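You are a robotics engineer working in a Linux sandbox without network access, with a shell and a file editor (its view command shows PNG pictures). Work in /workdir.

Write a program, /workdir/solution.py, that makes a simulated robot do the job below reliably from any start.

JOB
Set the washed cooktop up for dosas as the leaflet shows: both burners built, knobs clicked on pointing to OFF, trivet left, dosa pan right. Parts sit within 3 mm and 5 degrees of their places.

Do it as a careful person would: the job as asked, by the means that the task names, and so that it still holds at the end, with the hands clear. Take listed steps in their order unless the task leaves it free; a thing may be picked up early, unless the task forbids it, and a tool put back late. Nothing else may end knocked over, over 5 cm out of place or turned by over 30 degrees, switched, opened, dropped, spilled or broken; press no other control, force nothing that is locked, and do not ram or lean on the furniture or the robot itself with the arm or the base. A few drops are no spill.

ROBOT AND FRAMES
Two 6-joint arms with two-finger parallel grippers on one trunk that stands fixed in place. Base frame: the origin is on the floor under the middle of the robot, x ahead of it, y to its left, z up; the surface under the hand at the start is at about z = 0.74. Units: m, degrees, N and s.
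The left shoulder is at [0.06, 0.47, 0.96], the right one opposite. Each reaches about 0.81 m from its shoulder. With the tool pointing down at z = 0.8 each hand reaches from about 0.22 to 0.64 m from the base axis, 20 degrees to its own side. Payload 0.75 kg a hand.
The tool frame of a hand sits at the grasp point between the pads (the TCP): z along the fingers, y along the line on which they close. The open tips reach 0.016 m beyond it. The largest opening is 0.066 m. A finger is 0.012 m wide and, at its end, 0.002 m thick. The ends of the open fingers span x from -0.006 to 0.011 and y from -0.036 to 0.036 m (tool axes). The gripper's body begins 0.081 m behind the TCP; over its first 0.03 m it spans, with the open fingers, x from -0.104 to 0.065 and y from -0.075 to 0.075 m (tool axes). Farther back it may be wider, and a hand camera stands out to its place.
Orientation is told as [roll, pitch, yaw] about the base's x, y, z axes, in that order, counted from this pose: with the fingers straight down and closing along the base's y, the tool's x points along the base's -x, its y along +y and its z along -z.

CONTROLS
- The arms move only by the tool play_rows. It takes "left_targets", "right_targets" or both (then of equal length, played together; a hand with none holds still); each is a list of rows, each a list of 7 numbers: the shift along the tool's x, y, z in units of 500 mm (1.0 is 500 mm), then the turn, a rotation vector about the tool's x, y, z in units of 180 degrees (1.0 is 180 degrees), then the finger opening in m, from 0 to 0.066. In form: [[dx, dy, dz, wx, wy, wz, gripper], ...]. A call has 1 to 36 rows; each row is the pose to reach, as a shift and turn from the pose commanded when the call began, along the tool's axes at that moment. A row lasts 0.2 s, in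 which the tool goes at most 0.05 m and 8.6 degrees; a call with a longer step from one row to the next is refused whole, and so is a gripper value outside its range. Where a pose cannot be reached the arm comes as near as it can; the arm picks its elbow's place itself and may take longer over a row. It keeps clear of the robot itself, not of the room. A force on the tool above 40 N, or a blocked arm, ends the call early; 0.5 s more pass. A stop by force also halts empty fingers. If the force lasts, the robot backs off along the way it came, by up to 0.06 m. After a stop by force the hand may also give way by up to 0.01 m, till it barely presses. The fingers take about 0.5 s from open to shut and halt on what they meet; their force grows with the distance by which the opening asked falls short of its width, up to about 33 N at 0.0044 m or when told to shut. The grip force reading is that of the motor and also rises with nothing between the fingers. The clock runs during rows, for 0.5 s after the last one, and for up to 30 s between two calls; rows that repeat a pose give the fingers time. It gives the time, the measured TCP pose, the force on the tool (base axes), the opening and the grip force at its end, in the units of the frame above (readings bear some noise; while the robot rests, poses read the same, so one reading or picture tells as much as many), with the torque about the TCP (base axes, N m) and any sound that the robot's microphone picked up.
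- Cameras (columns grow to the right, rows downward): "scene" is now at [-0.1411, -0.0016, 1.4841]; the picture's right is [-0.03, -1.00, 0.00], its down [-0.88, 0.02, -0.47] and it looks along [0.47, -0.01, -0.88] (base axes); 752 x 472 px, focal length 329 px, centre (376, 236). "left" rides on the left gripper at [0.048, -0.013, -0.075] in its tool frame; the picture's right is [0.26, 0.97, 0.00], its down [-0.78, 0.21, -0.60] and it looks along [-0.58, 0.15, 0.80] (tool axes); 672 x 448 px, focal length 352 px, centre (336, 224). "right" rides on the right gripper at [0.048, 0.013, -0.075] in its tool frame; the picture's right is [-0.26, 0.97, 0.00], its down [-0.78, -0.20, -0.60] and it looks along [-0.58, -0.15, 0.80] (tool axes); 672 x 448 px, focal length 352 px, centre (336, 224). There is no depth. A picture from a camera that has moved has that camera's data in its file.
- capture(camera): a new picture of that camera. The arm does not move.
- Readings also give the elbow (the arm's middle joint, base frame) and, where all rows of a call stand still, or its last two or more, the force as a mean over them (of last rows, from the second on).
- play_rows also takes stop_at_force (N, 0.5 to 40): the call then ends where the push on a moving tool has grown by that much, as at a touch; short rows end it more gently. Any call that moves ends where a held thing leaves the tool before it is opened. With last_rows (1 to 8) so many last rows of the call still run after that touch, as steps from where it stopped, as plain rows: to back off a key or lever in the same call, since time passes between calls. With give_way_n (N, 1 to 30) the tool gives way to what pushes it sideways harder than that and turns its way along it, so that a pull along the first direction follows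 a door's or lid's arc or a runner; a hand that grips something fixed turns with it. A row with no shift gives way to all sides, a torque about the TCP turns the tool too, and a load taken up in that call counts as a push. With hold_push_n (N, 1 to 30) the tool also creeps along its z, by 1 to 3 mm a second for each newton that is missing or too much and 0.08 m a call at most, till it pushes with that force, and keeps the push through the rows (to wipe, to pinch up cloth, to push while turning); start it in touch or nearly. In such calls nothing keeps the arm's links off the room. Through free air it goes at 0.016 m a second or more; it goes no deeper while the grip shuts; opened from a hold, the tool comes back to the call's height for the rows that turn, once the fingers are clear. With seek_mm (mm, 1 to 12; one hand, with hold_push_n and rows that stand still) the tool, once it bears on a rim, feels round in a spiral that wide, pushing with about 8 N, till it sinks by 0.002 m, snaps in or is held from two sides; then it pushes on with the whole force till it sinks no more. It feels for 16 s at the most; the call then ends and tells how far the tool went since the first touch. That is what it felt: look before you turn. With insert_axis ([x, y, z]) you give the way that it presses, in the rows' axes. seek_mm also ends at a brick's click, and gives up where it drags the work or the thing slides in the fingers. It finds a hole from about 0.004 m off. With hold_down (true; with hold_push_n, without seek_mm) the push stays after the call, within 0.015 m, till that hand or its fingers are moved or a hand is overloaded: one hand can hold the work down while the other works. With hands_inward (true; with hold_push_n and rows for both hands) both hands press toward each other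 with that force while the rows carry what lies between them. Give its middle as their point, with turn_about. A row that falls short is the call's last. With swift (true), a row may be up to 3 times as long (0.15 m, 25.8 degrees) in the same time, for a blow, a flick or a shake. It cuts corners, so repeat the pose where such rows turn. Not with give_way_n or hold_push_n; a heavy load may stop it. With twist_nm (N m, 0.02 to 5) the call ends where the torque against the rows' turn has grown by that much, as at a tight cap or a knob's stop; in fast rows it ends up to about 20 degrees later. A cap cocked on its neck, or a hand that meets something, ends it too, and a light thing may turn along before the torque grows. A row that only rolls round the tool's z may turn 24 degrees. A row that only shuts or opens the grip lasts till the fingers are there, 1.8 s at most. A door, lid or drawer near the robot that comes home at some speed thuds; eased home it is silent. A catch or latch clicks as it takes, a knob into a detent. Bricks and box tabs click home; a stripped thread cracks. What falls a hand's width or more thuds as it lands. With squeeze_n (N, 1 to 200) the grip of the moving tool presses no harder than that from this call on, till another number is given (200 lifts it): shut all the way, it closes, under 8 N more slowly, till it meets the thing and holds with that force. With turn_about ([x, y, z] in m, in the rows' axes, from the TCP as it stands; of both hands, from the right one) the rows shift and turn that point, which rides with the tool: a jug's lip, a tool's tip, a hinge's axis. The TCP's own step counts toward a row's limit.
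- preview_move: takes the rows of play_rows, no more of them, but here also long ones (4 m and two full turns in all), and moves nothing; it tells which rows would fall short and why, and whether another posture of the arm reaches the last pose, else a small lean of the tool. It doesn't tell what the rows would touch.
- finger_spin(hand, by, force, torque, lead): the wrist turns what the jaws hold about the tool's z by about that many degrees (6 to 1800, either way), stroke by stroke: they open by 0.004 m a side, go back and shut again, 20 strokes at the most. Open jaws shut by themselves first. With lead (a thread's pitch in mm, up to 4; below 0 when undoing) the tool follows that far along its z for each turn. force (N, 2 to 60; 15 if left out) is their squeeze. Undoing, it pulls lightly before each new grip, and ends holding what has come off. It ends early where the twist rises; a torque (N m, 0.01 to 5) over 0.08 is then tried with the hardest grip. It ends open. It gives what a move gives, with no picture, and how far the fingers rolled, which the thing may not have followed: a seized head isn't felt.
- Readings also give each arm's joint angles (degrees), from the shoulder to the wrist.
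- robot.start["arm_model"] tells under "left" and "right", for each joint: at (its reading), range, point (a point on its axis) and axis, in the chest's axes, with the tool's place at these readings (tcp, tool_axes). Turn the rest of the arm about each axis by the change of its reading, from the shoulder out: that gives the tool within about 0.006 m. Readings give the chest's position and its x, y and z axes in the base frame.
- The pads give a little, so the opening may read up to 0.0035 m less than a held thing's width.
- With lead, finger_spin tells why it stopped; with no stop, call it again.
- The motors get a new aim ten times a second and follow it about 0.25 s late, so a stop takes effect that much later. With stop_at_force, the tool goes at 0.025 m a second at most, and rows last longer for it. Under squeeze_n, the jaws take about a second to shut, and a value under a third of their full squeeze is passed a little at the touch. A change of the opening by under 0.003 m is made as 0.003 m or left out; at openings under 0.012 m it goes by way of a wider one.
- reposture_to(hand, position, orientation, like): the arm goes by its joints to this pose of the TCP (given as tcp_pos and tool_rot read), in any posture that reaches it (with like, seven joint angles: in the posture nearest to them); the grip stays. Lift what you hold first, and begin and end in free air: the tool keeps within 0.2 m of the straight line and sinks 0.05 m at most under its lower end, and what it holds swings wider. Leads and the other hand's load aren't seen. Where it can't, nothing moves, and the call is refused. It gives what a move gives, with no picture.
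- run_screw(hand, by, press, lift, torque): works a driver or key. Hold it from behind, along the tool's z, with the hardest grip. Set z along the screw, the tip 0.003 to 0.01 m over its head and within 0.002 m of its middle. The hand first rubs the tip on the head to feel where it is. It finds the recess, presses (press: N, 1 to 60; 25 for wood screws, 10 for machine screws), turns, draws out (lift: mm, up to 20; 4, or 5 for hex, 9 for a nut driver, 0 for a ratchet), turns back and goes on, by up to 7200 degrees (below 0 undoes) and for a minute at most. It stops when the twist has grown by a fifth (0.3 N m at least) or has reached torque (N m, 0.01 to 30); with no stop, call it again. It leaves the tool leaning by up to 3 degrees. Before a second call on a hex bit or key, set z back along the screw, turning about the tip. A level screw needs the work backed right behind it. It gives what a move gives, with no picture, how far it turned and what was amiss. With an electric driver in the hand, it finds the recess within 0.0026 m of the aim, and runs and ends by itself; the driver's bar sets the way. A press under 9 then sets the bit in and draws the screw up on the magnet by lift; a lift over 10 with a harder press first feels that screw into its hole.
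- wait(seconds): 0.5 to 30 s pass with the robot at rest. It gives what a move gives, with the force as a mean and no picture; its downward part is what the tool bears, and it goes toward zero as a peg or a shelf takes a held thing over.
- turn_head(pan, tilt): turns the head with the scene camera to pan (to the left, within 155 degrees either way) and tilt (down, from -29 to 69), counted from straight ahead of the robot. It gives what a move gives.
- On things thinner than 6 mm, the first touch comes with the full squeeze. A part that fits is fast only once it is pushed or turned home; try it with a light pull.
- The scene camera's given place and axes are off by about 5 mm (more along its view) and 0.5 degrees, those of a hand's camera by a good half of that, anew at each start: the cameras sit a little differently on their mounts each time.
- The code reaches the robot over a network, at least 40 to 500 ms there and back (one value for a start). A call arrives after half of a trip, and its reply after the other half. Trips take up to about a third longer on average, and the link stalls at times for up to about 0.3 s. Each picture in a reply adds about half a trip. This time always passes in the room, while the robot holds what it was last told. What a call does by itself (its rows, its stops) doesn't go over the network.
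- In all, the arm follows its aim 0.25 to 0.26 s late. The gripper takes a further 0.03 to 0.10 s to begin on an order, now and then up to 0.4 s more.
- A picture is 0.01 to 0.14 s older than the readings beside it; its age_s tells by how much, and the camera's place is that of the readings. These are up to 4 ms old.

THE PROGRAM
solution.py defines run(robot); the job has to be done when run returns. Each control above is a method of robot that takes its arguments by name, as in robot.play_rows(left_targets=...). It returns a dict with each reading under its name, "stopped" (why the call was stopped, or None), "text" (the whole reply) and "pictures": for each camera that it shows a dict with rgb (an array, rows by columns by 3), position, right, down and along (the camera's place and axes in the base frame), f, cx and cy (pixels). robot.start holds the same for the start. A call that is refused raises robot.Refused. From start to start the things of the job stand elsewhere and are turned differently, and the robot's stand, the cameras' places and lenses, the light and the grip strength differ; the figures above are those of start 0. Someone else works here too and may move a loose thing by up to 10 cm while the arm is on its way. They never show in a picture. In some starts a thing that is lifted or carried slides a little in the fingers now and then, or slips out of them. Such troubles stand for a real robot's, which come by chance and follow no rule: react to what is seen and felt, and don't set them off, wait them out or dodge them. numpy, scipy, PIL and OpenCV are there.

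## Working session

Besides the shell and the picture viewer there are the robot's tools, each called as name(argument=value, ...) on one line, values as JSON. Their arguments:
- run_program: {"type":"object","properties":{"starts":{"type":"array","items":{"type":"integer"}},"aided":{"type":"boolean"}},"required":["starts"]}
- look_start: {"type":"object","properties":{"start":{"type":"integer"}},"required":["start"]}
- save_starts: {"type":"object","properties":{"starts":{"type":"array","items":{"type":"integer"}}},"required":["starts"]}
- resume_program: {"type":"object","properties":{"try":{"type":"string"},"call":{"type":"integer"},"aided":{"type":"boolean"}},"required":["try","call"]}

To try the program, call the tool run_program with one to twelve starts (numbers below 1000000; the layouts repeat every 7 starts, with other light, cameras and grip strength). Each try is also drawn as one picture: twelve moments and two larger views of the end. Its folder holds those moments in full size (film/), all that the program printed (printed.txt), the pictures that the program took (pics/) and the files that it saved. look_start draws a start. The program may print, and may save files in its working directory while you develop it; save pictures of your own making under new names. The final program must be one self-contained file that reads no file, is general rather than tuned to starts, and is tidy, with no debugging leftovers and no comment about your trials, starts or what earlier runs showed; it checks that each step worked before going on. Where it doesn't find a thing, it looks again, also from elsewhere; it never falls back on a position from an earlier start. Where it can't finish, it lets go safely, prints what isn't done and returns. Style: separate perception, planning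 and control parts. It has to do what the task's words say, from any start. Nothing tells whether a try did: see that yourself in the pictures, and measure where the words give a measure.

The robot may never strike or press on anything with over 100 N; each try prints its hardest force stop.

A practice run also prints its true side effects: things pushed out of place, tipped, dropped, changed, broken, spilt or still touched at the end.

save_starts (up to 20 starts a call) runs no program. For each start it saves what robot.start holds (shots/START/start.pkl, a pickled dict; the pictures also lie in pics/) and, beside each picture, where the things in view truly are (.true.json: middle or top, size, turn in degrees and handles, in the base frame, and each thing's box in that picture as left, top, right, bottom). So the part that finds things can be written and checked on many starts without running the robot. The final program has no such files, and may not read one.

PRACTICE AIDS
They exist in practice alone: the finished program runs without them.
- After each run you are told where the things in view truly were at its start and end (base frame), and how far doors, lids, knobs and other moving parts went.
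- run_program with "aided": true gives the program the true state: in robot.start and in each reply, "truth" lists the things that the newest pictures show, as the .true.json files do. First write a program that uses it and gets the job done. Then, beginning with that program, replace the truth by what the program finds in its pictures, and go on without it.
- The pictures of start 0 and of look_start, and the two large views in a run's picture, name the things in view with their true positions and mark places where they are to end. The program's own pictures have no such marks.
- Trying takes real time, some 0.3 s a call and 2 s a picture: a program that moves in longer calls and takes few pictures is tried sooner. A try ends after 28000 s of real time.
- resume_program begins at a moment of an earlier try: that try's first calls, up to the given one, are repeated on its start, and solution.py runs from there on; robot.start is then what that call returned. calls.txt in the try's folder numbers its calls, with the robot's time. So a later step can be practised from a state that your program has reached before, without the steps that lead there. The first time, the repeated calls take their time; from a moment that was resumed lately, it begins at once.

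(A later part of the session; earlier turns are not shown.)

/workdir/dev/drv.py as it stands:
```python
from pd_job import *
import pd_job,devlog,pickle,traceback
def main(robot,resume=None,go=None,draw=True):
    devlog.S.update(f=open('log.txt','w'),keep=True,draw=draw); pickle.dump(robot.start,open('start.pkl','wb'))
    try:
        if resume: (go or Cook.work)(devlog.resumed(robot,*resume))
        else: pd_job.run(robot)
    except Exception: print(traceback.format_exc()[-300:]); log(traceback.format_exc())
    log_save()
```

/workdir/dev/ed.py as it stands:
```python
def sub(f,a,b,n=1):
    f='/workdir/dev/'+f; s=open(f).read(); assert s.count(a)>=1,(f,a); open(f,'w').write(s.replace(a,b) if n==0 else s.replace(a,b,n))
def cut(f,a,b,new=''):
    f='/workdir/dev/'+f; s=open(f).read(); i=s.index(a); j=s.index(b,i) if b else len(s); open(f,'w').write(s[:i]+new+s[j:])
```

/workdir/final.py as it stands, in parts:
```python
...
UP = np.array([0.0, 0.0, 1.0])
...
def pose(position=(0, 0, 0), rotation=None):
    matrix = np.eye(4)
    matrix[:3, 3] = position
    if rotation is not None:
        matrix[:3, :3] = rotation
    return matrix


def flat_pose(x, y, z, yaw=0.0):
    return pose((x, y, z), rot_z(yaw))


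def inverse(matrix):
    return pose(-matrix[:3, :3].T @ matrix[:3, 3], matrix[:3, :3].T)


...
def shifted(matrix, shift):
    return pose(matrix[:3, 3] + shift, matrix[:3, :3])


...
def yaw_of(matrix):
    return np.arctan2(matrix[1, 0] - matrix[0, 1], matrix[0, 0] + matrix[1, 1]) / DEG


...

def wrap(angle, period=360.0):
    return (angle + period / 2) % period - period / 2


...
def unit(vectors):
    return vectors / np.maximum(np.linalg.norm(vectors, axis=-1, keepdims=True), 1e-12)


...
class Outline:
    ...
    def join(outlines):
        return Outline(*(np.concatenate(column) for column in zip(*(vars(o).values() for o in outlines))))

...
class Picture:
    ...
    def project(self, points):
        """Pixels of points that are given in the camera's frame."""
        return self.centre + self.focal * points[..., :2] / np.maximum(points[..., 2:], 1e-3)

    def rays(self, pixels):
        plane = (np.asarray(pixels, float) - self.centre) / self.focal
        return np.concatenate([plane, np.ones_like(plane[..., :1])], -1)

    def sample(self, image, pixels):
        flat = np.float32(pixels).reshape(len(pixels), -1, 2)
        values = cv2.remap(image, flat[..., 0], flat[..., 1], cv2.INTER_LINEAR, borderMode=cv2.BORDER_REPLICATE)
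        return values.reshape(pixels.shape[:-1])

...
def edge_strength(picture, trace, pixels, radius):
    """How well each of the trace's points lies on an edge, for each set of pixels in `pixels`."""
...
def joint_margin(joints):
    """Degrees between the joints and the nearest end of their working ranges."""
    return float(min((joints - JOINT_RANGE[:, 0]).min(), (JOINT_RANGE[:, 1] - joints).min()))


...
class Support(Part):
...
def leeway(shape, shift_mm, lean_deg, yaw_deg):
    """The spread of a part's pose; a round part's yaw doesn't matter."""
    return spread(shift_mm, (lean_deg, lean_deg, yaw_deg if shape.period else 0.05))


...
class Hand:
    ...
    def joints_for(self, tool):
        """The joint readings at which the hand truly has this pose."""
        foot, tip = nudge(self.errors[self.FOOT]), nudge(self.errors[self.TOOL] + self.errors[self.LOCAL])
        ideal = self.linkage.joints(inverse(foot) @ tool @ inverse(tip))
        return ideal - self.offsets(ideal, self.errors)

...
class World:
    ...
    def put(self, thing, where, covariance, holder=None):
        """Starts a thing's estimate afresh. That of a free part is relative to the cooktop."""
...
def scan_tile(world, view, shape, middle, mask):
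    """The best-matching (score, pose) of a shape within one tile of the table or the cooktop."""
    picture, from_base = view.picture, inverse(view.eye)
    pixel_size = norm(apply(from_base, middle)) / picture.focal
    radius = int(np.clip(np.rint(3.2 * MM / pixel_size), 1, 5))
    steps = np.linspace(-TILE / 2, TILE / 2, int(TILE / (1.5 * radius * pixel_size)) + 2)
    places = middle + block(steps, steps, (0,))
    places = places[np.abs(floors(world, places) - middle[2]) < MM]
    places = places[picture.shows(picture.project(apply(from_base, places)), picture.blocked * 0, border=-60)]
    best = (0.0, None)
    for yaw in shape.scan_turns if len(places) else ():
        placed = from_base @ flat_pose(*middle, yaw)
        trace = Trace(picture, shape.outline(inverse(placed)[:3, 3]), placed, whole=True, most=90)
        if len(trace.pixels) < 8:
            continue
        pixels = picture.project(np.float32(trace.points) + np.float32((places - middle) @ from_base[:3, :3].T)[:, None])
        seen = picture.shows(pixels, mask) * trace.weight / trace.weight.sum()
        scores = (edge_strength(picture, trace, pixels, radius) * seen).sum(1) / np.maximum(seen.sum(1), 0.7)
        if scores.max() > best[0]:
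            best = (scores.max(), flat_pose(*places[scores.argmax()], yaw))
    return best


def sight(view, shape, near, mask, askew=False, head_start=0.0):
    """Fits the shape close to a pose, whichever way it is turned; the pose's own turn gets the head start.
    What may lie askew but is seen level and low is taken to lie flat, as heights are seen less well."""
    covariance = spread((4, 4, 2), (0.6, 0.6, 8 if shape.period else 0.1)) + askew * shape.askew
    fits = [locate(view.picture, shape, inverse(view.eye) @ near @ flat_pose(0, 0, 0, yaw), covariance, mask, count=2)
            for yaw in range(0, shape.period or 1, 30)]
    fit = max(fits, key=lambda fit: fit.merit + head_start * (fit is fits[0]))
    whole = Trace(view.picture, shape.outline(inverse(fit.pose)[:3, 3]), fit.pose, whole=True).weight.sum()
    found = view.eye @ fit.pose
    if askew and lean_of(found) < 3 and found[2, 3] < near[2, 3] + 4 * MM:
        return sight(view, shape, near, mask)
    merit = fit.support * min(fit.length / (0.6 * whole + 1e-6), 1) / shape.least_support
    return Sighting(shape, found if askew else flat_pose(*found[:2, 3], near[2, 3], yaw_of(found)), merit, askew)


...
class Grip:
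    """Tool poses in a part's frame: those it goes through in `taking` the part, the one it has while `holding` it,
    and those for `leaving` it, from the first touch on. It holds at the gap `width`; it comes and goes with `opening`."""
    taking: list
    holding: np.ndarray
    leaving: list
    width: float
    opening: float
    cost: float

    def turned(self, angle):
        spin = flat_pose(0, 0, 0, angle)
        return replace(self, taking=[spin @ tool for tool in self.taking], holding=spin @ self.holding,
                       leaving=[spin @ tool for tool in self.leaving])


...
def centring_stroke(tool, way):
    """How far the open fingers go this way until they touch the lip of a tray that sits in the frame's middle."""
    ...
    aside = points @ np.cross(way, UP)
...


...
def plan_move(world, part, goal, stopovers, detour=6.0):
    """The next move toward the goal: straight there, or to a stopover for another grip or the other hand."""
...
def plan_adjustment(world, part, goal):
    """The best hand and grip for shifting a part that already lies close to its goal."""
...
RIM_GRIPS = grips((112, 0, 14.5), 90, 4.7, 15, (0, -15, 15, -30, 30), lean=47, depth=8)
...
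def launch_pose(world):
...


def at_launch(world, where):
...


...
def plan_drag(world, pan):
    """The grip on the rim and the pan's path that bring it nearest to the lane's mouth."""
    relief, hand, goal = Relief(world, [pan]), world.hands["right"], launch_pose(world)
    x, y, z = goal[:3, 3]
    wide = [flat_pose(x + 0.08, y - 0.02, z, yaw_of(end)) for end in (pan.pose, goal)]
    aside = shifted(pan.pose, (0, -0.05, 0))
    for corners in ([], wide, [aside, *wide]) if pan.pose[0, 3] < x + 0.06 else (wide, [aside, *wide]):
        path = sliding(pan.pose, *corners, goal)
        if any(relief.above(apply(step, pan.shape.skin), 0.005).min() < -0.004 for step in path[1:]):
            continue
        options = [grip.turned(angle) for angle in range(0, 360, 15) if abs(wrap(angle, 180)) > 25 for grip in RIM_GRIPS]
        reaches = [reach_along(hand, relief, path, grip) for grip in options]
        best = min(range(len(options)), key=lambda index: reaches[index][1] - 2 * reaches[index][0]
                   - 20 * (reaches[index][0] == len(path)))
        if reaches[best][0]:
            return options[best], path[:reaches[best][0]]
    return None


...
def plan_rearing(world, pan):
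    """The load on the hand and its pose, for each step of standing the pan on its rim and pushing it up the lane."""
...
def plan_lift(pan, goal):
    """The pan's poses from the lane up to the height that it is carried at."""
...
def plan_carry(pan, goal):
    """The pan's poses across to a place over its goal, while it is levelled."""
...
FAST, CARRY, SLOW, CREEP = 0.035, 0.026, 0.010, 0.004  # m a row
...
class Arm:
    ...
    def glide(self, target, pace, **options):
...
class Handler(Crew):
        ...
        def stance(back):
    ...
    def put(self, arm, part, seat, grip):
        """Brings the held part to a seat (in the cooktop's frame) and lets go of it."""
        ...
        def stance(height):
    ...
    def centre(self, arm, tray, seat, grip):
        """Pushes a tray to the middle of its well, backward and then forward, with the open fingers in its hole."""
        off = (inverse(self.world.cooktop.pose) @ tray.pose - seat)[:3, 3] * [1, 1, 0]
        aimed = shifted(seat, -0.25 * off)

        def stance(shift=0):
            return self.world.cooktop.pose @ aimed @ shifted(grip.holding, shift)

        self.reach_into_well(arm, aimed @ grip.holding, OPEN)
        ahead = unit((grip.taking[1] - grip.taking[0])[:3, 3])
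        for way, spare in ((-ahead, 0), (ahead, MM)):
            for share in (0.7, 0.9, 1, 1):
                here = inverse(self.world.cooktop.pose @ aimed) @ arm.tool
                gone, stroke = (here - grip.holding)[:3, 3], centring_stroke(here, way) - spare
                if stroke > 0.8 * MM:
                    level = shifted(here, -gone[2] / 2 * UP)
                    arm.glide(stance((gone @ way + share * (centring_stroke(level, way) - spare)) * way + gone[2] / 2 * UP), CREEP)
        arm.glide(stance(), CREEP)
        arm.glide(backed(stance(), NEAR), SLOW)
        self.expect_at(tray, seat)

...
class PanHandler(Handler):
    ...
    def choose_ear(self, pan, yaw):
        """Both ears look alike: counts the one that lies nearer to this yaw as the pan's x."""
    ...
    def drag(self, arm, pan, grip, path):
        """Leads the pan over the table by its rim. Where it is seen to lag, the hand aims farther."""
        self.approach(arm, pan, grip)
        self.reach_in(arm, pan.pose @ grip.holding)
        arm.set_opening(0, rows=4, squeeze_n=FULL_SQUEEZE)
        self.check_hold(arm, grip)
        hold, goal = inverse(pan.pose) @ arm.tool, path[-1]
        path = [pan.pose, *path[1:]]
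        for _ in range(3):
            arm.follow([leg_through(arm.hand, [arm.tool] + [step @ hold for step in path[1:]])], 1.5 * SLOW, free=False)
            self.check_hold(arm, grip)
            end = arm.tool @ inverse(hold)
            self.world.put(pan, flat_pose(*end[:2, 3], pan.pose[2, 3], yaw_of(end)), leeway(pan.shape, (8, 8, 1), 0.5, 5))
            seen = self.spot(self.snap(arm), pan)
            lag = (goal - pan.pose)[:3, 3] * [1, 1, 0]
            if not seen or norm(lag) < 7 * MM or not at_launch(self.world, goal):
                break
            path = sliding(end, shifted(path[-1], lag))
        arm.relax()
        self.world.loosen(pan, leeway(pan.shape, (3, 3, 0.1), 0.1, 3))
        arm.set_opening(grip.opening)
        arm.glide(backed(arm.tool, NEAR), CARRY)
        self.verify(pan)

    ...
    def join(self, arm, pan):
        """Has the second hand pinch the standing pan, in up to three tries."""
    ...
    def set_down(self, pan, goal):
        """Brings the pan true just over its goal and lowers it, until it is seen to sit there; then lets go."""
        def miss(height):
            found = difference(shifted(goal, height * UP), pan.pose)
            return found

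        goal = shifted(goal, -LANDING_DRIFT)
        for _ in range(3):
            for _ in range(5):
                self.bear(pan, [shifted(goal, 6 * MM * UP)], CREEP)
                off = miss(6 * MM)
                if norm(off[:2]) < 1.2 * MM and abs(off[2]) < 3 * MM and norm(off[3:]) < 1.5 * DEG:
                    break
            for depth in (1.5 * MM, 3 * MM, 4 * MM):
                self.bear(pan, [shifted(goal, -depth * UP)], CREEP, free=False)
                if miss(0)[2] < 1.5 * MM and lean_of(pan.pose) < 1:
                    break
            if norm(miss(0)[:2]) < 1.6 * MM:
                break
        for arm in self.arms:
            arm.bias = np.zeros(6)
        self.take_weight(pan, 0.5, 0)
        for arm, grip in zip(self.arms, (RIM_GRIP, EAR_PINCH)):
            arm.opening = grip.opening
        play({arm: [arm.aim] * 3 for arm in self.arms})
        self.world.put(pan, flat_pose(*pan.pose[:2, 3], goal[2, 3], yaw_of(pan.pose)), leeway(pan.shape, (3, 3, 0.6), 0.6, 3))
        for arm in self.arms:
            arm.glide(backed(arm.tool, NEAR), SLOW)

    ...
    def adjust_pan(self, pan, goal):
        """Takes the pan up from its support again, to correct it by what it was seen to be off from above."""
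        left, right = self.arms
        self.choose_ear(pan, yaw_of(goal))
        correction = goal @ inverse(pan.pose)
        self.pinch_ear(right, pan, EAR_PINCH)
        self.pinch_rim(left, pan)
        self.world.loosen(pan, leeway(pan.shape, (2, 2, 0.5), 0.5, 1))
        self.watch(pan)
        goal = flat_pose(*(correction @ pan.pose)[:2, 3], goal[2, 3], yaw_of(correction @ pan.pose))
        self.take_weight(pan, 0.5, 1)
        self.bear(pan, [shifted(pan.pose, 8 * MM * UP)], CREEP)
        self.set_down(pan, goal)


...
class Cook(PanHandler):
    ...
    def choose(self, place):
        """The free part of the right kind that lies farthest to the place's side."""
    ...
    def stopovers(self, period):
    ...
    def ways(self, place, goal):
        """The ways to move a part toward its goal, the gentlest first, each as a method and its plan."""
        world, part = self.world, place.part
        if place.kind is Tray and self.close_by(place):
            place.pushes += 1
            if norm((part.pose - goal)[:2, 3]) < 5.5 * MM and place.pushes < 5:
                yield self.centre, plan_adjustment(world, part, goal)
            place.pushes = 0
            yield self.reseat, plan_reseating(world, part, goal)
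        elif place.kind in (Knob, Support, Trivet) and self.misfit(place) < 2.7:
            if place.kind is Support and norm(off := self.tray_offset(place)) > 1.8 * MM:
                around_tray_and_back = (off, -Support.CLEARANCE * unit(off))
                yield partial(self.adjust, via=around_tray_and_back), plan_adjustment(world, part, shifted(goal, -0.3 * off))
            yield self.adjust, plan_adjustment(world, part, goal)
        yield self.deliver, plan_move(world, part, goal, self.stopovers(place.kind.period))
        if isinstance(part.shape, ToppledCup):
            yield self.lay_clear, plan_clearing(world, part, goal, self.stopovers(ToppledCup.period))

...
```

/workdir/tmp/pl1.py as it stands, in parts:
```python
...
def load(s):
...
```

```bash
cd /workdir; cat dev/p1_edges.py dev/p2_gripper.py dev/p3_kinematics.py
```

```text
from p0_geometry import *  #dev

# ======================================================================================
# Perception 1: fitting the outline of a known shape to the edges in a picture.
# ======================================================================================

GREY, YELLOW = 0, 1
DIRECTIONS = 16


@dataclass
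class Outline:
    """Edge points of a shape. `sign` is +1 where the picture is brighter on the `out` side,
    -1 where it is darker there and 0 where it may be either."""
    points: np.ndarray
    tangent: np.ndarray
    out: np.ndarray
    sign: np.ndarray
    channel: np.ndarray
    weight: np.ndarray

    @staticmethod
    def of(points, tangent, out, sign, channel=GREY, weight=1.0):
        count = len(points)
        return Outline(points, np.broadcast_to(tangent, (count, 3)), np.broadcast_to(out, (count, 3)),
                       np.full(count, sign), np.full(count, channel), np.full(count, weight))

    @staticmethod
    def join(outlines):
        return Outline(*(np.concatenate(column) for column in zip(*(vars(o).values() for o in outlines))))

    def __getitem__(self, keep):
        return Outline(*(column[keep] for column in vars(self).values()))

    def __len__(self):
        return len(self.points)

    def moved(self, frame):
        axes = frame[:3, :3].T
        return Outline(apply(frame, self.points), self.tangent @ axes, self.out @ axes,
                       self.sign, self.channel, self.weight)


class Picture:
    """A camera picture; `blocked` marks the pixels that the robot itself covers."""

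    def __init__(self, data):
        self.focal = float(data["f"])
        self.centre = np.array([data["cx"] - 0.5, data["cy"] - 0.5])
        left, _, right = np.linalg.svd(np.array([data["right"], data["down"], data["along"]], float).T)
        self.camera = pose(data["position"], left @ right)
        self.prepare(data["rgb"])

    def with_pixels(self, rgb):
        other = copy.copy(self)
        other.prepare(rgb)
        return other

    def prepare(self, rgb):
        self.rgb = np.uint8(rgb)
        self.height, self.width = self.rgb.shape[:2]
        self.blocked = np.zeros((self.height, self.width), np.uint8)
        colour = self.rgb.astype(np.float32)
        grey = cv2.GaussianBlur(colour @ np.float32([0.33, 0.45, 0.22]), (0, 0), 0.7)
        self.white = float(np.percentile(grey[::4, ::4], 90))
        smooth = cv2.GaussianBlur(colour, (0, 0), 0.9)
        yellow = 200 * (smooth[..., 0] - smooth[..., 2]) / (smooth[..., 0] + smooth[..., 2] + 40)
        self.channels = [grey * np.float32(200 / self.white), yellow]
        self.scales = [cv2.GaussianBlur(self.channels[GREY], (0, 0), 2) * 0.035 + 1.2, np.full_like(yellow, 5.0)]
        self._maps = {}

    def project(self, points):
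        """Pixels of points that are given in the camera's frame."""
        return self.centre + self.focal * points[..., :2] / np.maximum(points[..., 2:], 1e-3)

    def rays(self, pixels):
        plane = (np.asarray(pixels, float) - self.centre) / self.focal
        return np.concatenate([plane, np.ones_like(plane[..., :1])], -1)

    def sample(self, image, pixels):
        flat = np.float32(pixels).reshape(len(pixels), -1, 2)
        values = cv2.remap(image, flat[..., 0], flat[..., 1], cv2.INTER_LINEAR, borderMode=cv2.BORDER_REPLICATE)
        return values.reshape(pixels.shape[:-1])

    def shows(self, pixels, mask=None, border=3):
        column, row = np.moveaxis(np.rint(np.clip(pixels, -1, 9999)).astype(np.int32), -1, 0)
        inside = (column >= border) & (column < self.width - border) & (row >= border) & (row < self.height - border)
        mask = self.blocked if mask is None else mask
        return inside & (mask[np.clip(row, 0, self.height - 1), np.clip(column, 0, self.width - 1)] == 0)

    def edge_maps(self, channel, radius):
        """For each direction, how well an edge that faces that way shows within `radius` pixels;
        the second half of the stack is for edges of either sign."""
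        if (channel, 0) not in self._maps:
            image = cv2.GaussianBlur(self.channels[channel], (0, 0), 0.7)
            across, down = (cv2.Sobel(image, cv2.CV_32F, *axis, scale=1 / 8) for axis in ((1, 0), (0, 1)))
            size = np.hypot(across, down) + 1e-6
            strength = size ** 2 / (size ** 2 + self.scales[channel] ** 2)
            maps = []
            for angle in np.arange(DIRECTIONS) * 2 * np.pi / DIRECTIONS:
                facing = (across * np.float32(np.cos(angle)) + down * np.float32(np.sin(angle))) / size
                maps.append(np.uint8(255 * strength * np.clip((facing - 0.82) / 0.14, 0, 1)))
            half = DIRECTIONS // 2
            self._maps[channel, 0] = maps + [np.maximum(maps[i], maps[i + half]) for i in range(half)]
        if (channel, radius) not in self._maps:
            kernel = cv2.getStructuringElement(cv2.MORPH_ELLIPSE, (2 * radius + 1,) * 2)
            self._maps[channel, radius] = np.array([cv2.dilate(m, kernel) for m in self._maps[channel, 0]])
        return self._maps[channel, radius]


@dataclass
class Fit:
    """A shape's pose in the camera's frame, with the share of its outline that was found there."""
    pose: np.ndarray
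    covariance: np.ndarray
    support: float = 0.0
    length: float = 0.0
    surprise: float = 0.0

    @property
    def merit(self):
        return self.support - 0.004 * self.surprise ** 2


class Trace:
    """An outline as it falls on the picture: pixels, normals, and their change with a nudge."""

    def __init__(self, picture, outline, placed, mask=None, whole=False, most=np.inf, step=2.5):
        points = apply(placed, outline.points)
        pixels = picture.project(points)
        keep = np.flatnonzero((points[:, 2] > 0.02) & (whole | picture.shows(pixels, mask)))
        keep = keep[np.linspace(0, len(keep) - 1, min(len(keep), most)).astype(int)]
        outline, points, pixels = outline[keep], points[keep], pixels[keep]
        depth = points[:, 2]
        slope = np.zeros((len(points), 2, 3))
        slope[:, 0, 0] = slope[:, 1, 1] = 1
        slope[:, :, 2] = -points[:, :2] / depth[:, None]
        slope = (slope * (picture.focal / depth)[:, None, None]) @ placed[:3, :3]
        along = np.einsum("nij,nj->ni", slope, outline.tangent)
        normal = unit(np.c_[along[:, 1], -along[:, 0]])
        normal *= np.where(np.einsum("ni,nij,nj->n", normal, slope, outline.out) < 0, -1, 1)[:, None]
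        self.outline, self.points, self.pixels, self.normal = outline, points, pixels, normal
        self.weight = outline.weight * np.minimum(np.linalg.norm(along, axis=1) / step, 1.0)
        self.motion = np.concatenate([slope, np.cross(outline.points[:, None], slope)], axis=2)
        self.across = np.einsum("ni,nij->nj", normal, self.motion)


def nearest_edges(picture, trace, reach):
    """For each point: the offset along its normal to the likeliest edge, and how clear that edge is."""
    offsets = np.arange(-np.ceil(reach) - 2, np.ceil(reach) + 2.1, 0.5)
    along = trace.normal[:, ::-1] * [1, -1]
    pixels = (trace.pixels[:, None, None] + offsets[None, :, None, None] * trace.normal[:, None, None]
              + np.array([-1.2, 0, 1.2])[None, None, :, None] * along[:, None, None])
    slope = np.zeros((len(pixels), len(offsets) - 2))
    for channel in np.unique(trace.outline.channel):
        these = trace.outline.channel == channel
        profile = picture.sample(picture.channels[channel], pixels[these]).mean(2)
        scale = picture.sample(picture.scales[channel], trace.pixels[these][:, None])
        slope[these] = (profile[:, 2:] - profile[:, :-2]) / scale
    sign = trace.outline.sign[:, None]
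    slope = np.where(sign == 0, np.abs(slope), np.maximum(slope * sign, 0))
    slope = cv2.GaussianBlur(slope, (5, 1), 0.9)
    before, middle, after = slope[:, :-2], slope[:, 1:-1], slope[:, 2:]
    place = offsets[2:-2] + 0.25 * (after - before) / np.maximum(2 * middle - before - after, 1e-6)
    clear = np.where((middle >= before) & (middle > after), middle ** 2 / (middle ** 2 + 1), 0)
    best = np.argmax(clear * middle ** 0.25 * np.exp(-(place / reach) ** 2), axis=1)
    rows = np.arange(len(best))
    return np.clip(place[rows, best], -2 * reach, 2 * reach), clear[rows, best]


def refine(picture, shape, start, expected, covariance, mask=None, reaches=(6, 4, 3, 2, 1.5, 1.5)):
    """Pulls the shape's outline from `start` onto the picture's edges, held by what was expected."""
    placed, stiffness = start, np.linalg.inv(covariance)
    slack = max(1.2, shape.roughness * picture.focal / norm(start[:3, 3]))
    for reach in np.maximum(reaches, 1.25 * slack):
        trace = Trace(picture, shape.outline(inverse(placed)[:3, 3]), placed, mask)
        if len(trace.pixels) < 8:
            return Fit(expected, covariance)
        offset, clear = nearest_edges(picture, trace, reach)
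        gone, step = difference(expected, placed), np.zeros(6)
        for _ in range(4):
            miss = offset - trace.across @ step
            weight = trace.weight * clear / (1 + (miss / (0.4 * reach)) ** 2) ** 2 / (0.5 * reach) ** 2
            information = (trace.across.T * weight) @ trace.across + stiffness
            step = np.linalg.solve(information, (trace.across.T * weight) @ offset - stiffness @ gone)
        placed = placed @ nudge(step)
    found = np.minimum(1.6 * clear, 1) * np.exp(-(miss / slack) ** 2)
    gone = difference(expected, placed)
    length = float(trace.weight.sum())
    return Fit(placed, np.linalg.inv(information), float(found @ trace.weight) / (length + 5), length,
               float(np.sqrt(gone @ stiffness @ gone)))


def edge_strength(picture, trace, pixels, radius):
    """How well each of the trace's points lies on an edge, for each set of pixels in `pixels`."""
    sign = trace.outline.sign
    facing = trace.normal * np.where(sign < 0, -1, 1)[:, None]
    layer = np.rint(np.arctan2(facing[:, 1], facing[:, 0]) * DIRECTIONS / (2 * np.pi)).astype(int) % DIRECTIONS
    layer = np.where(sign == 0, DIRECTIONS + layer % (DIRECTIONS // 2), layer)
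    column = np.clip(np.rint(pixels[..., 0]).astype(np.int32), 0, picture.width - 1)
    row = np.clip(np.rint(pixels[..., 1]).astype(np.int32), 0, picture.height - 1)
    strength = np.zeros(row.shape, np.float32)
    for channel in np.unique(trace.outline.channel):
        these = trace.outline.channel == channel
        strength[:, these] = picture.edge_maps(channel, radius)[layer[these], row[:, these], column[:, these]]
    return strength / 255


def guesses(picture, shape, expected, covariance, mask, count):
    """The poses within the expected spread at which the outline matches best, on a coarse grid."""
    trace = Trace(picture, shape.outline(inverse(expected)[:3, 3]), expected, mask, most=160)
    if len(trace.pixels) < 8:
        return [], 0
    root = np.linalg.cholesky(covariance)
    share = np.sqrt(trace.weight / trace.weight.sum())[:, None]
    _, sizes, axes = np.linalg.svd(share * trace.across @ root, full_matrices=False)
    for radius in (2, 3, 4, 6, 8, 11):
        halves = np.floor(2.6 * sizes / radius + 0.4).astype(int)
        if np.prod(2.0 * halves + 1) < 16000:
            break
    grid = np.stack(np.meshgrid(*(np.arange(-h, h + 1) * radius / max(s, 1e-9) for h, s in zip(halves, sizes))), -1)
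    grid = grid.reshape(-1, 6)
    grid = grid[np.linalg.norm(grid, axis=1) < 3.3]
    deltas = grid @ axes @ root.T
    pixels = np.float32(trace.pixels) + (np.float32(deltas) @ np.float32(trace.motion).reshape(-1, 6).T
                                         ).reshape(len(grid), -1, 2)
    score = edge_strength(picture, trace, pixels, radius) @ trace.weight / trace.weight.sum() - 0.006 * (grid ** 2).sum(1)
    best = []
    for _ in range(count if radius < 6 else 3 * count):
        index = np.argmax(score)
        if np.isfinite(score[index]):
            best.append(expected @ nudge(deltas[index]))
        score[np.linalg.norm((grid - grid[index]) * sizes, axis=1) < 1.8 * radius] = -np.inf
    return best, radius


def locate(picture, shape, expected, covariance, mask=None, count=4):
    """Finds the shape near its expected pose (camera frame); `covariance` is in the shape's axes."""
    starts, radius = guesses(picture, shape, expected, covariance, mask, count)
    reaches = [r for r in (14, 10, 7, 5, 3.5) if r <= 1.8 * radius] + [2.5, 2, 1.5, 1.5]
    fits = [refine(picture, shape, start, expected, covariance, mask, reaches) for start in starts]
    return max(fits, key=lambda fit: fit.merit, default=Fit(expected, covariance))


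def circle(radius, height, sign, channel=GREY, weight=1.0, step=1.2 * MM, centre=(0, 0), arc=(0, 360)):
    count = int(np.clip(radius * (arc[1] - arc[0]) * DEG / step, 12, 300))
    angle = (arc[0] + (np.arange(count) + 0.5) * (arc[1] - arc[0]) / count) * DEG
    out = np.c_[np.cos(angle), np.sin(angle), 0 * angle]
    tangent = np.cross(UP, out) * radius * (arc[1] - arc[0]) * DEG / count
    return Outline.of(out * radius + [*centre, height], tangent, out, sign, channel, weight)


def segment(first, last, out, sign, channel=GREY, weight=1.0, step=1.2 * MM, trim=0.6 * MM):
    first, last = np.asarray(first, float), np.asarray(last, float)
    length, along = norm(last - first) - 2 * trim, unit(last - first)
    count = max(1, int(round(length / step)))
    points = first + (trim + (np.arange(count)[:, None] + 0.5) * length / count) * along
    return Outline.of(points, along * length / count, out, sign, channel, weight)


def chain(corners, sign, **options):
    """The sides between level corners that run counter-clockwise round a thing."""
    corners = np.asarray(corners, float)
    return Outline.join([segment(a, b, np.cross(b - a, UP), sign, **options) for a, b in zip(corners, corners[1:])])


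def rectangle(x0, x1, y0, y1, height, sign, **options):
    return chain([(x, y, height) for x, y in ((x0, y0), (x1, y0), (x1, y1), (x0, y1), (x0, y0))], sign, **options)


def flanks(lower, upper, eye, sign, channel=GREY, weight=1.0, centre=(0, 0)):
    """The two silhouette lines of an upright cone between two (radius, height) pairs."""
    slope = (lower[0] - upper[0]) / (upper[1] - lower[1])
    towards = eye[:2] - centre
    cosine = (lower[0] + slope * (lower[1] - eye[2])) / max(norm(towards), 1e-6)
    lines = []
    for side in (-1, 1) if abs(cosine) < 0.98 else ():
        angle = np.arctan2(towards[1], towards[0]) + side * np.arccos(cosine)
        out = np.array([np.cos(angle), np.sin(angle), 0])
        ends = [out * radius + [*centre, height] for radius, height in (lower, upper)]
        lines.append(segment(*ends, out + slope * UP, sign, channel, weight, step=MM))
    return lines


def prism(corners, low, high, eye, sign, **options):
    """The silhouette of a counter-clockwise polygon that is drawn out along z."""
    corners = np.asarray(corners, float)
    following = np.roll(corners, -1, 0)
    outs = unit(np.cross(np.c_[following - corners, np.zeros(len(corners))], UP))
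    facing = ((eye[:2] - corners) * outs[:, :2]).sum(1) > 0
    lines = []
    for index, (first, last, out) in enumerate(zip(corners, following, outs)):
        for height, cap in ((low, -1), (high, 1)):
            if facing[index] != (cap * (eye[2] - height) > 0) and norm(last - first) > 1.5 * MM:
                lines.append(segment((*first, height), (*last, height), out + cap * UP, sign, **options))
        if facing[index] != facing[index - 1] and high - low > 4 * MM:
            lines.append(segment((*first, low), (*first, high), out + outs[index - 1], sign, **options))
    return lines


def silhouette(core, half_width, half_height, eye, side):
    """The outer (side 1) or inner (side -1) silhouette of a level bar of oval section round a core line."""
    out = unit(core.out)
    normal = unit(np.cross(core.tangent, eye - core.points))
    normal *= side * np.where((normal * out).sum(1, keepdims=True) < 0, -1, 1)
    sideways, upward = half_width * (normal * out).sum(1, keepdims=True), half_height * normal[:, 2:]
    offset = (half_width * sideways * out + half_height * upward * UP) / np.hypot(sideways, upward)
    return replace(core, points=core.points + offset, out=normal)


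def tinted(outline, sign, weight=1.0):
    """The same edges as they show in yellowness, which tells a grey thing from its shadow."""
    return Outline.of(outline.points, outline.tangent, outline.out, sign, YELLOW, weight)


class Lathe:
    """A body of revolution, from its counter-clockwise (radius, height) profile in mm."""
    CELL = 0.25

    def __init__(self, profile, rims, step=1.2 * MM):
        self.profile = np.array(profile, float) * MM
        self.rims, self.step = rims, step
        cells = np.int32(np.rint(np.array(profile) / self.CELL))
        inside = np.zeros(cells.max(0)[::-1] + 2, np.uint8)
        cv2.fillPoly(inside, [cells], 1)
        self.inside = cv2.erode(inside, np.ones((3, 3), np.uint8))
        self.inside[0] = 0
        self.steps = np.geomspace(1.2 * MM, 2.2 * self.profile.max(), 26)

    def pierced(self, points, directions):
        samples = (points[:, None] + self.steps[:, None] * unit(directions)[:, None]) / (self.CELL * MM)
        row = np.clip(np.rint(samples[..., 2]), 0, self.inside.shape[0] - 1).astype(int)
        column = np.minimum(np.rint(np.hypot(samples[..., 0], samples[..., 1])), self.inside.shape[1] - 1).astype(int)
        return self.inside[row, column].any(1)

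    def outline(self, eye, sign, channel=GREY, inner_weight=0.5):
        """Silhouettes take the given sign and channel; edges within the body may have either sign."""
        sides = np.roll(self.profile, -1, 0) - self.profile
        normals = unit(sides[:, ::-1] * [1, -1])
        lines = []
        for index in self.rims:
            rim = circle(*self.profile[index], sign, channel, step=self.step)
            radial, upward = normals[index] + normals[index - 1]
            rim.out = rim.out * radial + UP * upward
            lines.append(rim)
        for corner, side in zip(self.profile, sides):
            if side[1] > 3 * MM:
                lines += flanks(corner, corner + side, eye, sign, channel)
        edges = Outline.join(lines)
        edges = edges[~self.pierced(edges.points, eye - edges.points)]
        inner = self.pierced(edges.points, edges.points - eye)
        edges.sign[inner], edges.channel[inner] = 0, GREY
        edges.weight[inner] *= inner_weight
        return edges
from p1_edges import *  #dev

SIDES = {"left": 1, "right": -1}
MOUNT_SPREAD = spread((2.0, 2.0, 4.5), 0.3)


def nominal_mount(side):
    """The hand camera's pose in the tool frame, as built."""
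    axes = Rotation.from_euler("ZYZ", [165.167 * side, 36.636, -90], degrees=True).as_matrix()
    return pose((0.04821, -0.01277 * side, -0.07465), axes)


def paint_hull(mask, picture, points):
    """Marks the convex hull of points that are given in the camera's frame."""
    near = 0.01
    ahead, behind = points[points[:, 2] >= near], points[points[:, 2] < near]
    if len(ahead) == 0:
        return
    share = (ahead[:, None, 2:] - near) / (ahead[:, None, 2:] - behind[None, :, 2:])
    cuts = ahead[:, None] + share * (behind[None] - ahead[:, None])
    pixels = np.clip(picture.project(np.vstack([ahead, cuts.reshape(-1, 3)])), -3e4, 3e4)
    cv2.fillConvexPoly(mask, cv2.convexHull(np.int32(np.rint(pixels))), 1)


def widened(mask, radius):
    return cv2.dilate(mask, cv2.getStructuringElement(cv2.MORPH_ELLIPSE, (2 * radius + 1,) * 2))


class Fingers:
    """Both fingers in the tool frame. Their points are (x, outward from the pad, z) in mm."""
    roughness = 0.0
    TIP = ((9.0, -0.25, 16), (-0.6, -0.25, 16))
    FRONT = ((-0.6, -0.25, 16), (-21.05, 5.5, -40))
    RIDGE = ((8.97, 2.54, 16), (16.4, 18.5, -20.8))
    BLADE = TIP + (RIDGE[0], (20.3, 26.8, -40), (21, 4, -40), (-30, 8, -64), (-25, 27, -50))
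    KNUCKLE = tuple((x, y, z) for y in (4, 25) for x, z in
                    ((21, -40), (27, -43.5), (30, -50), (28, -57), (21, -62), (8, -72), (-25, -66)))

    def __init__(self, gap):
        self.gap = gap

    def points(self, corners, side):
        return (np.array(corners) * MM + [0, self.gap / 2, 0]) * [1, side, 1]

    def outline(self, eye):
        lines = []
        for side in (-1, 1):
            lines.append(segment(*self.points(self.RIDGE, side), (0.5, side, 0.5), 1))
            if side * eye[1] < self.gap / 2 - 4 * MM:
                lines.append(segment(*self.points(self.TIP, side), UP, 1, weight=3.0, step=0.6 * MM))
                lines.append(segment(*self.points(self.FRONT, side), (-1, 0, 0), 1))
        return Outline.join(lines)

    def cover(self, picture, placed):
        mask = np.zeros_like(picture.blocked)
        for side in (-1, 1):
            for corners in (self.BLADE, self.KNUCKLE):
                paint_hull(mask, picture, apply(placed, self.points(corners, side)))
        return mask
from p2_gripper import *  #dev

# ======================================================================================
# The arms' kinematics. Joints, in degrees: waist, shoulder, elbow, forearm roll, wrist, tool roll.
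# ======================================================================================

UPPER_ARM, ELBOW_BEND = math.hypot(0.3, 0.06), math.degrees(math.atan2(0.06, 0.3))
FOREARM, HAND = 0.3, 0.1997
SHOULDER, ELBOW = 1, 2
JOINT_RANGE = np.array([(-170, 170), (-100, 68), (22, 172), (-155, 155), (12, 122), (-168, 168)], float)
TOOL_IN_WRIST = np.array([[0.0, 0.0, 1.0], [0.0, 1.0, 0.0], [-1.0, 0.0, 0.0]])


class Linkage:
    """One arm's ideal chain from the shoulder to the TCP."""

    def __init__(self, side, shoulder):
        self.side, self.shoulder = side, np.asarray(shoulder, float)

    def tool(self, joints):
        waist, shoulder, elbow, roll, wrist, spin = joints
        heading = rot_z(-self.side * waist)
        forearm = heading @ rot_y(shoulder + elbow - 90)
        hand = forearm @ rot_x(-self.side * roll) @ rot_y(wrist) @ rot_x(-self.side * spin)
        upper = heading @ rot_y(shoulder + ELBOW_BEND)
        position = self.shoulder + UPPER_ARM * upper[:, 2] + FOREARM * forearm[:, 0] + HAND * hand[:, 0]
        return pose(position, hand @ TOOL_IN_WRIST)

    def joints(self, tool):
        """The joints for a tool pose; beyond its reach the arm is stretched out toward it."""
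        x, y, z = tool[:3, 3] - HAND * tool[:3, 2] - self.shoulder
        reach = min(max(math.sqrt(x * x + y * y + z * z), 0.02), UPPER_ARM + FOREARM - 1e-6)
        heading, rise = math.atan2(y, x) / DEG, math.atan2(z, math.hypot(x, y)) / DEG
        lift = math.acos((UPPER_ARM ** 2 + reach ** 2 - FOREARM ** 2) / (2 * UPPER_ARM * reach)) / DEG
        pitch = math.acos((FOREARM ** 2 + reach ** 2 - UPPER_ARM ** 2) / (2 * FOREARM * reach)) / DEG - rise
        shoulder = 90 - rise - lift - ELBOW_BEND
        hand = (rot_z(heading) @ rot_y(pitch)).T @ tool[:3, :3] @ TOOL_IN_WRIST.T
        roll, spin = math.atan2(hand[1, 0], -hand[2, 0]) / DEG, math.atan2(hand[0, 1], hand[0, 2]) / DEG
        wrist = math.acos(max(-1.0, min(1.0, hand[0, 0]))) / DEG
        return np.array([-self.side * heading, shoulder, pitch + 90 - shoulder,
                         -self.side * roll, wrist, -self.side * spin])

    def jacobian(self, joints):
        """The TCP's shift for each degree of each joint."""
        here = self.tool(joints)[:3, 3]
        return np.array([(self.tool(joints + 0.01 * step)[:3, 3] - here) / 0.01 for step in np.eye(6)]).T


def joint_margin(joints):
    """Degrees between the joints and the nearest end of their working ranges."""
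    return float(min((joints - JOINT_RANGE[:, 0]).min(), (JOINT_RANGE[:, 1] - joints).min()))


def gravity_sag(joints):
    """How far the arm's own weight turns each soft joint from its aim."""
    pitch = (joints[1] + joints[2] - 90) * DEG
    upper, fore, hand = math.sin((joints[1] + ELBOW_BEND) * DEG), math.cos(pitch), math.cos(pitch + joints[4] * DEG)
    return np.array([0, 0.96 * upper + 0.59 * fore + 0.15 * hand, 0.57 * fore + 0.12 * hand, 0, 0.07, 0])


def joint_friction(joints):
    """How far each joint trails its aim through friction."""
    return np.array([0.24, 0.25 + 0.44 * abs(gravity_sag(joints)[1]), 0.47, 0.17, 0.13, 0.32])
```

```bash
cd /workdir/dev; grep -n "\.rays" *.py | head -5; python3 - <<'E'
from ed import *
cut('p1_edges.py','    def rays(self','    def sample(self','')
sub('p1_edges.py','''    score = edge_strength(picture, trace, pixels, radius) @ trace.weight / trace.weight.sum() - 0.006 * (grid ** 2).sum(1)
''','''    score = edge_strength(picture, trace, pixels, radius) @ trace.weight / trace.weight.sum()
    score -= 0.006 * (grid ** 2).sum(1)
''')
sub('p6_search.py','''        pixels = picture.project(np.float32(trace.points) + np.float32((places - middle) @ from_base[:3, :3].T)[:, None])
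''','''        shifts = np.float32((places - middle) @ from_base[:3, :3].T)
        pixels = picture.project(np.float32(trace.points) + shifts[:, None])
''')
sub('p8_grips.py','''    """Tool poses in a part's frame: those it goes through in `taking` the part, the one it has while `holding` it,
    and those for `leaving` it, from the first touch on. It holds at the gap `width`; it comes and goes with `opening`."""''','''    """Tool poses in a part's frame: those it goes through in `taking` the part, the one it has while `holding` it,
    and those for `leaving` it, from the first touch on. The fingers hold at the gap `width`, and they come and go
    with the gap `opening`."""''')
sub('p8b_pan.py','''    aside = shifted(pan.pose, (0, -0.05, 0))
''','''    aside = shifted(pan.pose, (0, -0.05, 0))
    options = [grip.turned(angle) for angle in range(0, 360, 15) if abs(wrap(angle, 180)) > 25 for grip in RIM_GRIPS]
''')
sub('p8b_pan.py','''        options = [grip.turned(angle) for angle in range(0, 360, 15) if abs(wrap(angle, 180)) > 25 for grip in RIM_GRIPS]
        reaches''','''        reaches''')
sub('pb_hands.py','''                    level = shifted(here, -gone[2] / 2 * UP)
                    arm.glide(stance((gone @ way + share * (centring_stroke(level, way) - spare)) * way + gone[2] / 2 * UP), CREEP)
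''','''                    rise = gone[2] / 2 * UP
                    stroke = centring_stroke(shifted(here, -rise), way) - spare
                    arm.glide(stance((gone @ way + share * stroke) * way + rise), CREEP)
''')
sub('pc_pan.py','''            self.world.put(pan, flat_pose(*end[:2, 3], pan.pose[2, 3], yaw_of(end)), leeway(pan.shape, (8, 8, 1), 0.5, 5))
''','''            self.world.put(pan, laid_flat(end, pan.pose[2, 3]), leeway(pan.shape, (8, 8, 1), 0.5, 5))
''')
sub('pc_pan.py','''self.world.put(pan, flat_pose(*pan.pose[:2, 3], goal[2, 3], yaw_of(pan.pose)), leeway(pan.shape, (3, 3, 0.6), 0.6, 3))''','''self.world.put(pan, laid_flat(pan.pose, goal[2, 3]), leeway(pan.shape, (3, 3, 0.6), 0.6, 3))''')
sub('pc_pan.py','''flat_pose(*(correction @ pan.pose)[:2, 3], goal[2, 3], yaw_of(correction @ pan.pose))''','''laid_flat(correction @ pan.pose, goal[2, 3])''')
sub('p6_search.py','''flat_pose(*found[:2, 3], near[2, 3], yaw_of(found))''','''laid_flat(found, near[2, 3])''')
sub('p0_geometry.py','''def wrap(angle''','''def laid_flat(matrix, height):
    return flat_pose(*matrix[:2, 3], height, yaw_of(matrix))


def wrap(angle''')
sub('pd_job.py','''                around_tray_and_back = (off, -Support.CLEARANCE * unit(off))
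                yield partial(self.adjust, via=around_tray_and_back), plan_adjustment(world, part, shifted(goal, -0.3 * off))
''','''                draw_tray_along = partial(self.adjust, via=(off, -Support.CLEARANCE * unit(off)))
                yield draw_tray_along, plan_adjustment(world, part, shifted(goal, -0.3 * off))
''')
E
cd ..; python3 dev/build.py /workdir/final.py; python3 -c "import final"; cat dev/build.py
```

```text
2910 lines; longest 120 ; log refs 0
"""Concatenates the dev parts into one file."""
import glob,re,sys,os
HEAD='''"""Sets a washed cooktop up for dosas.

Perception fits outline models of the cooktop and its parts to the pictures, in one filter that also calibrates
the arms and cameras. Planning picks a hand, a grip and a clear path for each part. Control moves the soft arms,
checks every step, and corrects each part until it is seen to sit in its place.
"""
'''
out=[]
for f in sorted(glob.glob('/workdir/dev/p[0-9a-z]*_*.py'),key=lambda f:os.path.basename(f).split('_')[0]):
    lines=[l for l in open(f).read().split('\n') if not l.endswith('#dev')]
    out.append('\n'.join(lines).strip('\n'))
s=HEAD+'\n\n\n'.join(out)+'\n'
open(sys.argv[1] if len(sys.argv)>1 else '/workdir/final.py','w').write(s)
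print(len(s.split('\n')),'lines; longest',max(map(len,s.split('\n'))),'; log refs',len(re.findall(r'\blog(_\w+)?\(|U6|checkpoint',s)))
```

```bash
cd /workdir; cat > tmp/stand.py <<'E'
import sys; sys.path.insert(0,'/workdir/dev')
from drv import *
import time,glob
run=sys.argv[1]; cks=sorted(glob.glob('runs/%s/state_*.pkl'%run))
for X,Y in eval(sys.argv[2]):
    n,c=pickle.load(open(cks[0],'rb')); w=c.world
    d=np.array([X/1000,Y/1000,0])-w.cooktop.pose[:3,3]*[1,1,0]
    for t in [w.cooktop]+w.parts: t.pose=shifted(t.pose,d)
    out=[]
    for place in c.places[:-1]:
        part=place.part=c.choose(place); goal=w.cooktop.pose@place.seat
        m=plan_move(w,part,goal,c.stopovers(place.kind.period))
        part.pose=goal; a=plan_adjustment(w,part,goal) if place.kind in (Tray,Knob,Support,Trivet) else m
        out.append('%s%s'%(round(m.cost) if m else 'NONE','' if a else '(noadj)')); c.seated.add(part)
    place=c.places[-1]; pan=place.part=c.choose(place); goal=w.cooktop.pose@place.seat
    for k in range(6):
        c.choose_ear(pan,LAUNCH_YAW/2)
        if at_launch(w,pan.pose): break
        pl=plan_drag(w,pan)
        if pl is None: k='NODRAG'; break
        pan.pose=pl[1][-1]
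    pan.pose=launch_pose(w); st=plan_rearing(w,pan); L,R=w.hands['left'],w.hands['right']
    pan.pose=st[-1][1]@inverse(EAR_PINCH.holding); p=plan_lift(pan,goal); pan.pose=p[-1]; p+=plan_carry(pan,goal)+[goal]
    mg=[min(joint_margin(h.joints_for(s@g.holding)) for s in p) for h,g in ((L,RIM_GRIP),(R,EAR_PINCH))]
    print((X,Y),' '.join(out),'drags',k,'margins',np.round(mg),'L end',L.joints_for(p[-2]@RIM_GRIP.holding).round(),'R end',R.joints_for(p[-2]@EAR_PINCH.holding).round(),flush=True)
E
(python3 tmp/stand.py 093_start97 "[(585,-50),(585,0),(585,50),(585,-100),(635,0),(635,-50),(635,50)]" > tmp/mc1.txt &  python3 tmp/stand.py 093_start100 "[(535,0),(535,-50),(535,-100),(685,0),(685,50),(635,100),(635,-100)]" > tmp/mc2.txt; wait); cat tmp/mc[12].txt
```

```text
(585, -50) 2 1 6 2 6 1 1 1 8 2 9 drags 3 margins [12. 19.] L end [ 58.  54.  49. -39.  28. -45.] R end [ -0.  41.  96. 127.  60. -58.]
(585, 0) 1 1 4 2 1 1 1 1 7 1 8 drags 3 margins [ 6. 16.] L end [ 56.  43.  69. -50.  20. -34.] R end [  6.  42.  95. 133.  56. -61.]
(585, 50) 1 2 4 4 1 2 1 1 9 1 9 drags 2 margins [ 0. 12.] L end [ 52.  36.  83. -63.  14. -21.] R end [ 12.  43.  93. 139.  52. -64.]
(585, -100) 4 1 8 1 6 1 3 1 9 4 12 drags NODRAG margins [-10.  22.] L end [ 61.  73.  12. -28.  45. -58.] R end [ -7.  42.  95. 121.  63. -55.]
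(635, 0) 3 3 5 5 3 3 1 1 10 2 11 drags 3 margins [ 7. 15.] L end [ 51.  50.  55. -33.  22. -53.] R end [  5.  49.  80. 128.  51. -53.]
(635, -50) 7 2 9 3 5 2 1 1 9 5 NONE(noadj) drags 3 margins [ 2. 16.] L end [ 54.  65.  26. -25.  36. -62.] R end [ -0.  48.  81. 123.  55. -50.]
(635, 50) 2 7 3 9 2 5 1 1 13 1 11 drags 3 margins [-1. 13.] L end [ 48.  42.  72. -40.  14. -47.] R end [ 11.  50.  78. 133.  47. -55.]
(535, 0) 1 1 NONE NONE NONE(noadj) 17 NONE NONE 7 1 23 drags 2 margins [ 9. 11.] L end [ 60.  39.  77. -65.  22. -20.] R end [ 10.  35. 110. 133.  58. -69.]
(535, -50) 2 1 NONE NONE NONE(noadj) 16 NONE NONE 7 1 24 drags 2 margins [15. 14.] L end [ 63.  48.  60. -52.  29. -33.] R end [  3.  35. 111. 126.  62. -66.]
(535, -100) 3 1 NONE NONE NONE(noadj) 16 NONE NONE 8 2 25 drags NODRAG margins [ 4. 18.] L end [ 65.  62.  32. -40.  40. -47.] R end [ -5.  35. 110. 119.  65. -63.]
(685, 0) NONE(noadj) 11 NONE(noadj) NONE 9 6 1 1 21 14 NONE(noadj) drags 2 margins [4. 8.] L end [ 48.  63.  31. -19.  33. -74.] R end [  8.  57.  64. 116.  44. -44.]
(685, 50) 7 NONE(noadj) 9 NONE(noadj) 4 NONE(noadj) 1 1 24 4 NONE drags 2 margins [5. 6.] L end [ 44.  50.  55. -20.  20. -73.] R end [ 13.  58.  60. 120.  39. -45.]
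(635, 100) 2 NONE(noadj) 3 NONE(noadj) 1 NONE(noadj) 1 5 20 1 2 drags 2 margins [-5.  7.] L end [ 44.  36.  83. -48.   9. -45.] R end [ 19.  51.  75. 134.  40. -59.]
(635, -100) NONE(noadj) 1 NONE(noadj) 2 NONE(noadj) 1 4 1 14 17 NONE(noadj) drags 2 margins [-11.  17.] L end [ 57.  73.  11. -26.  45. -65.] R end [ -3.  48.  82. 113.  56. -49.]
```

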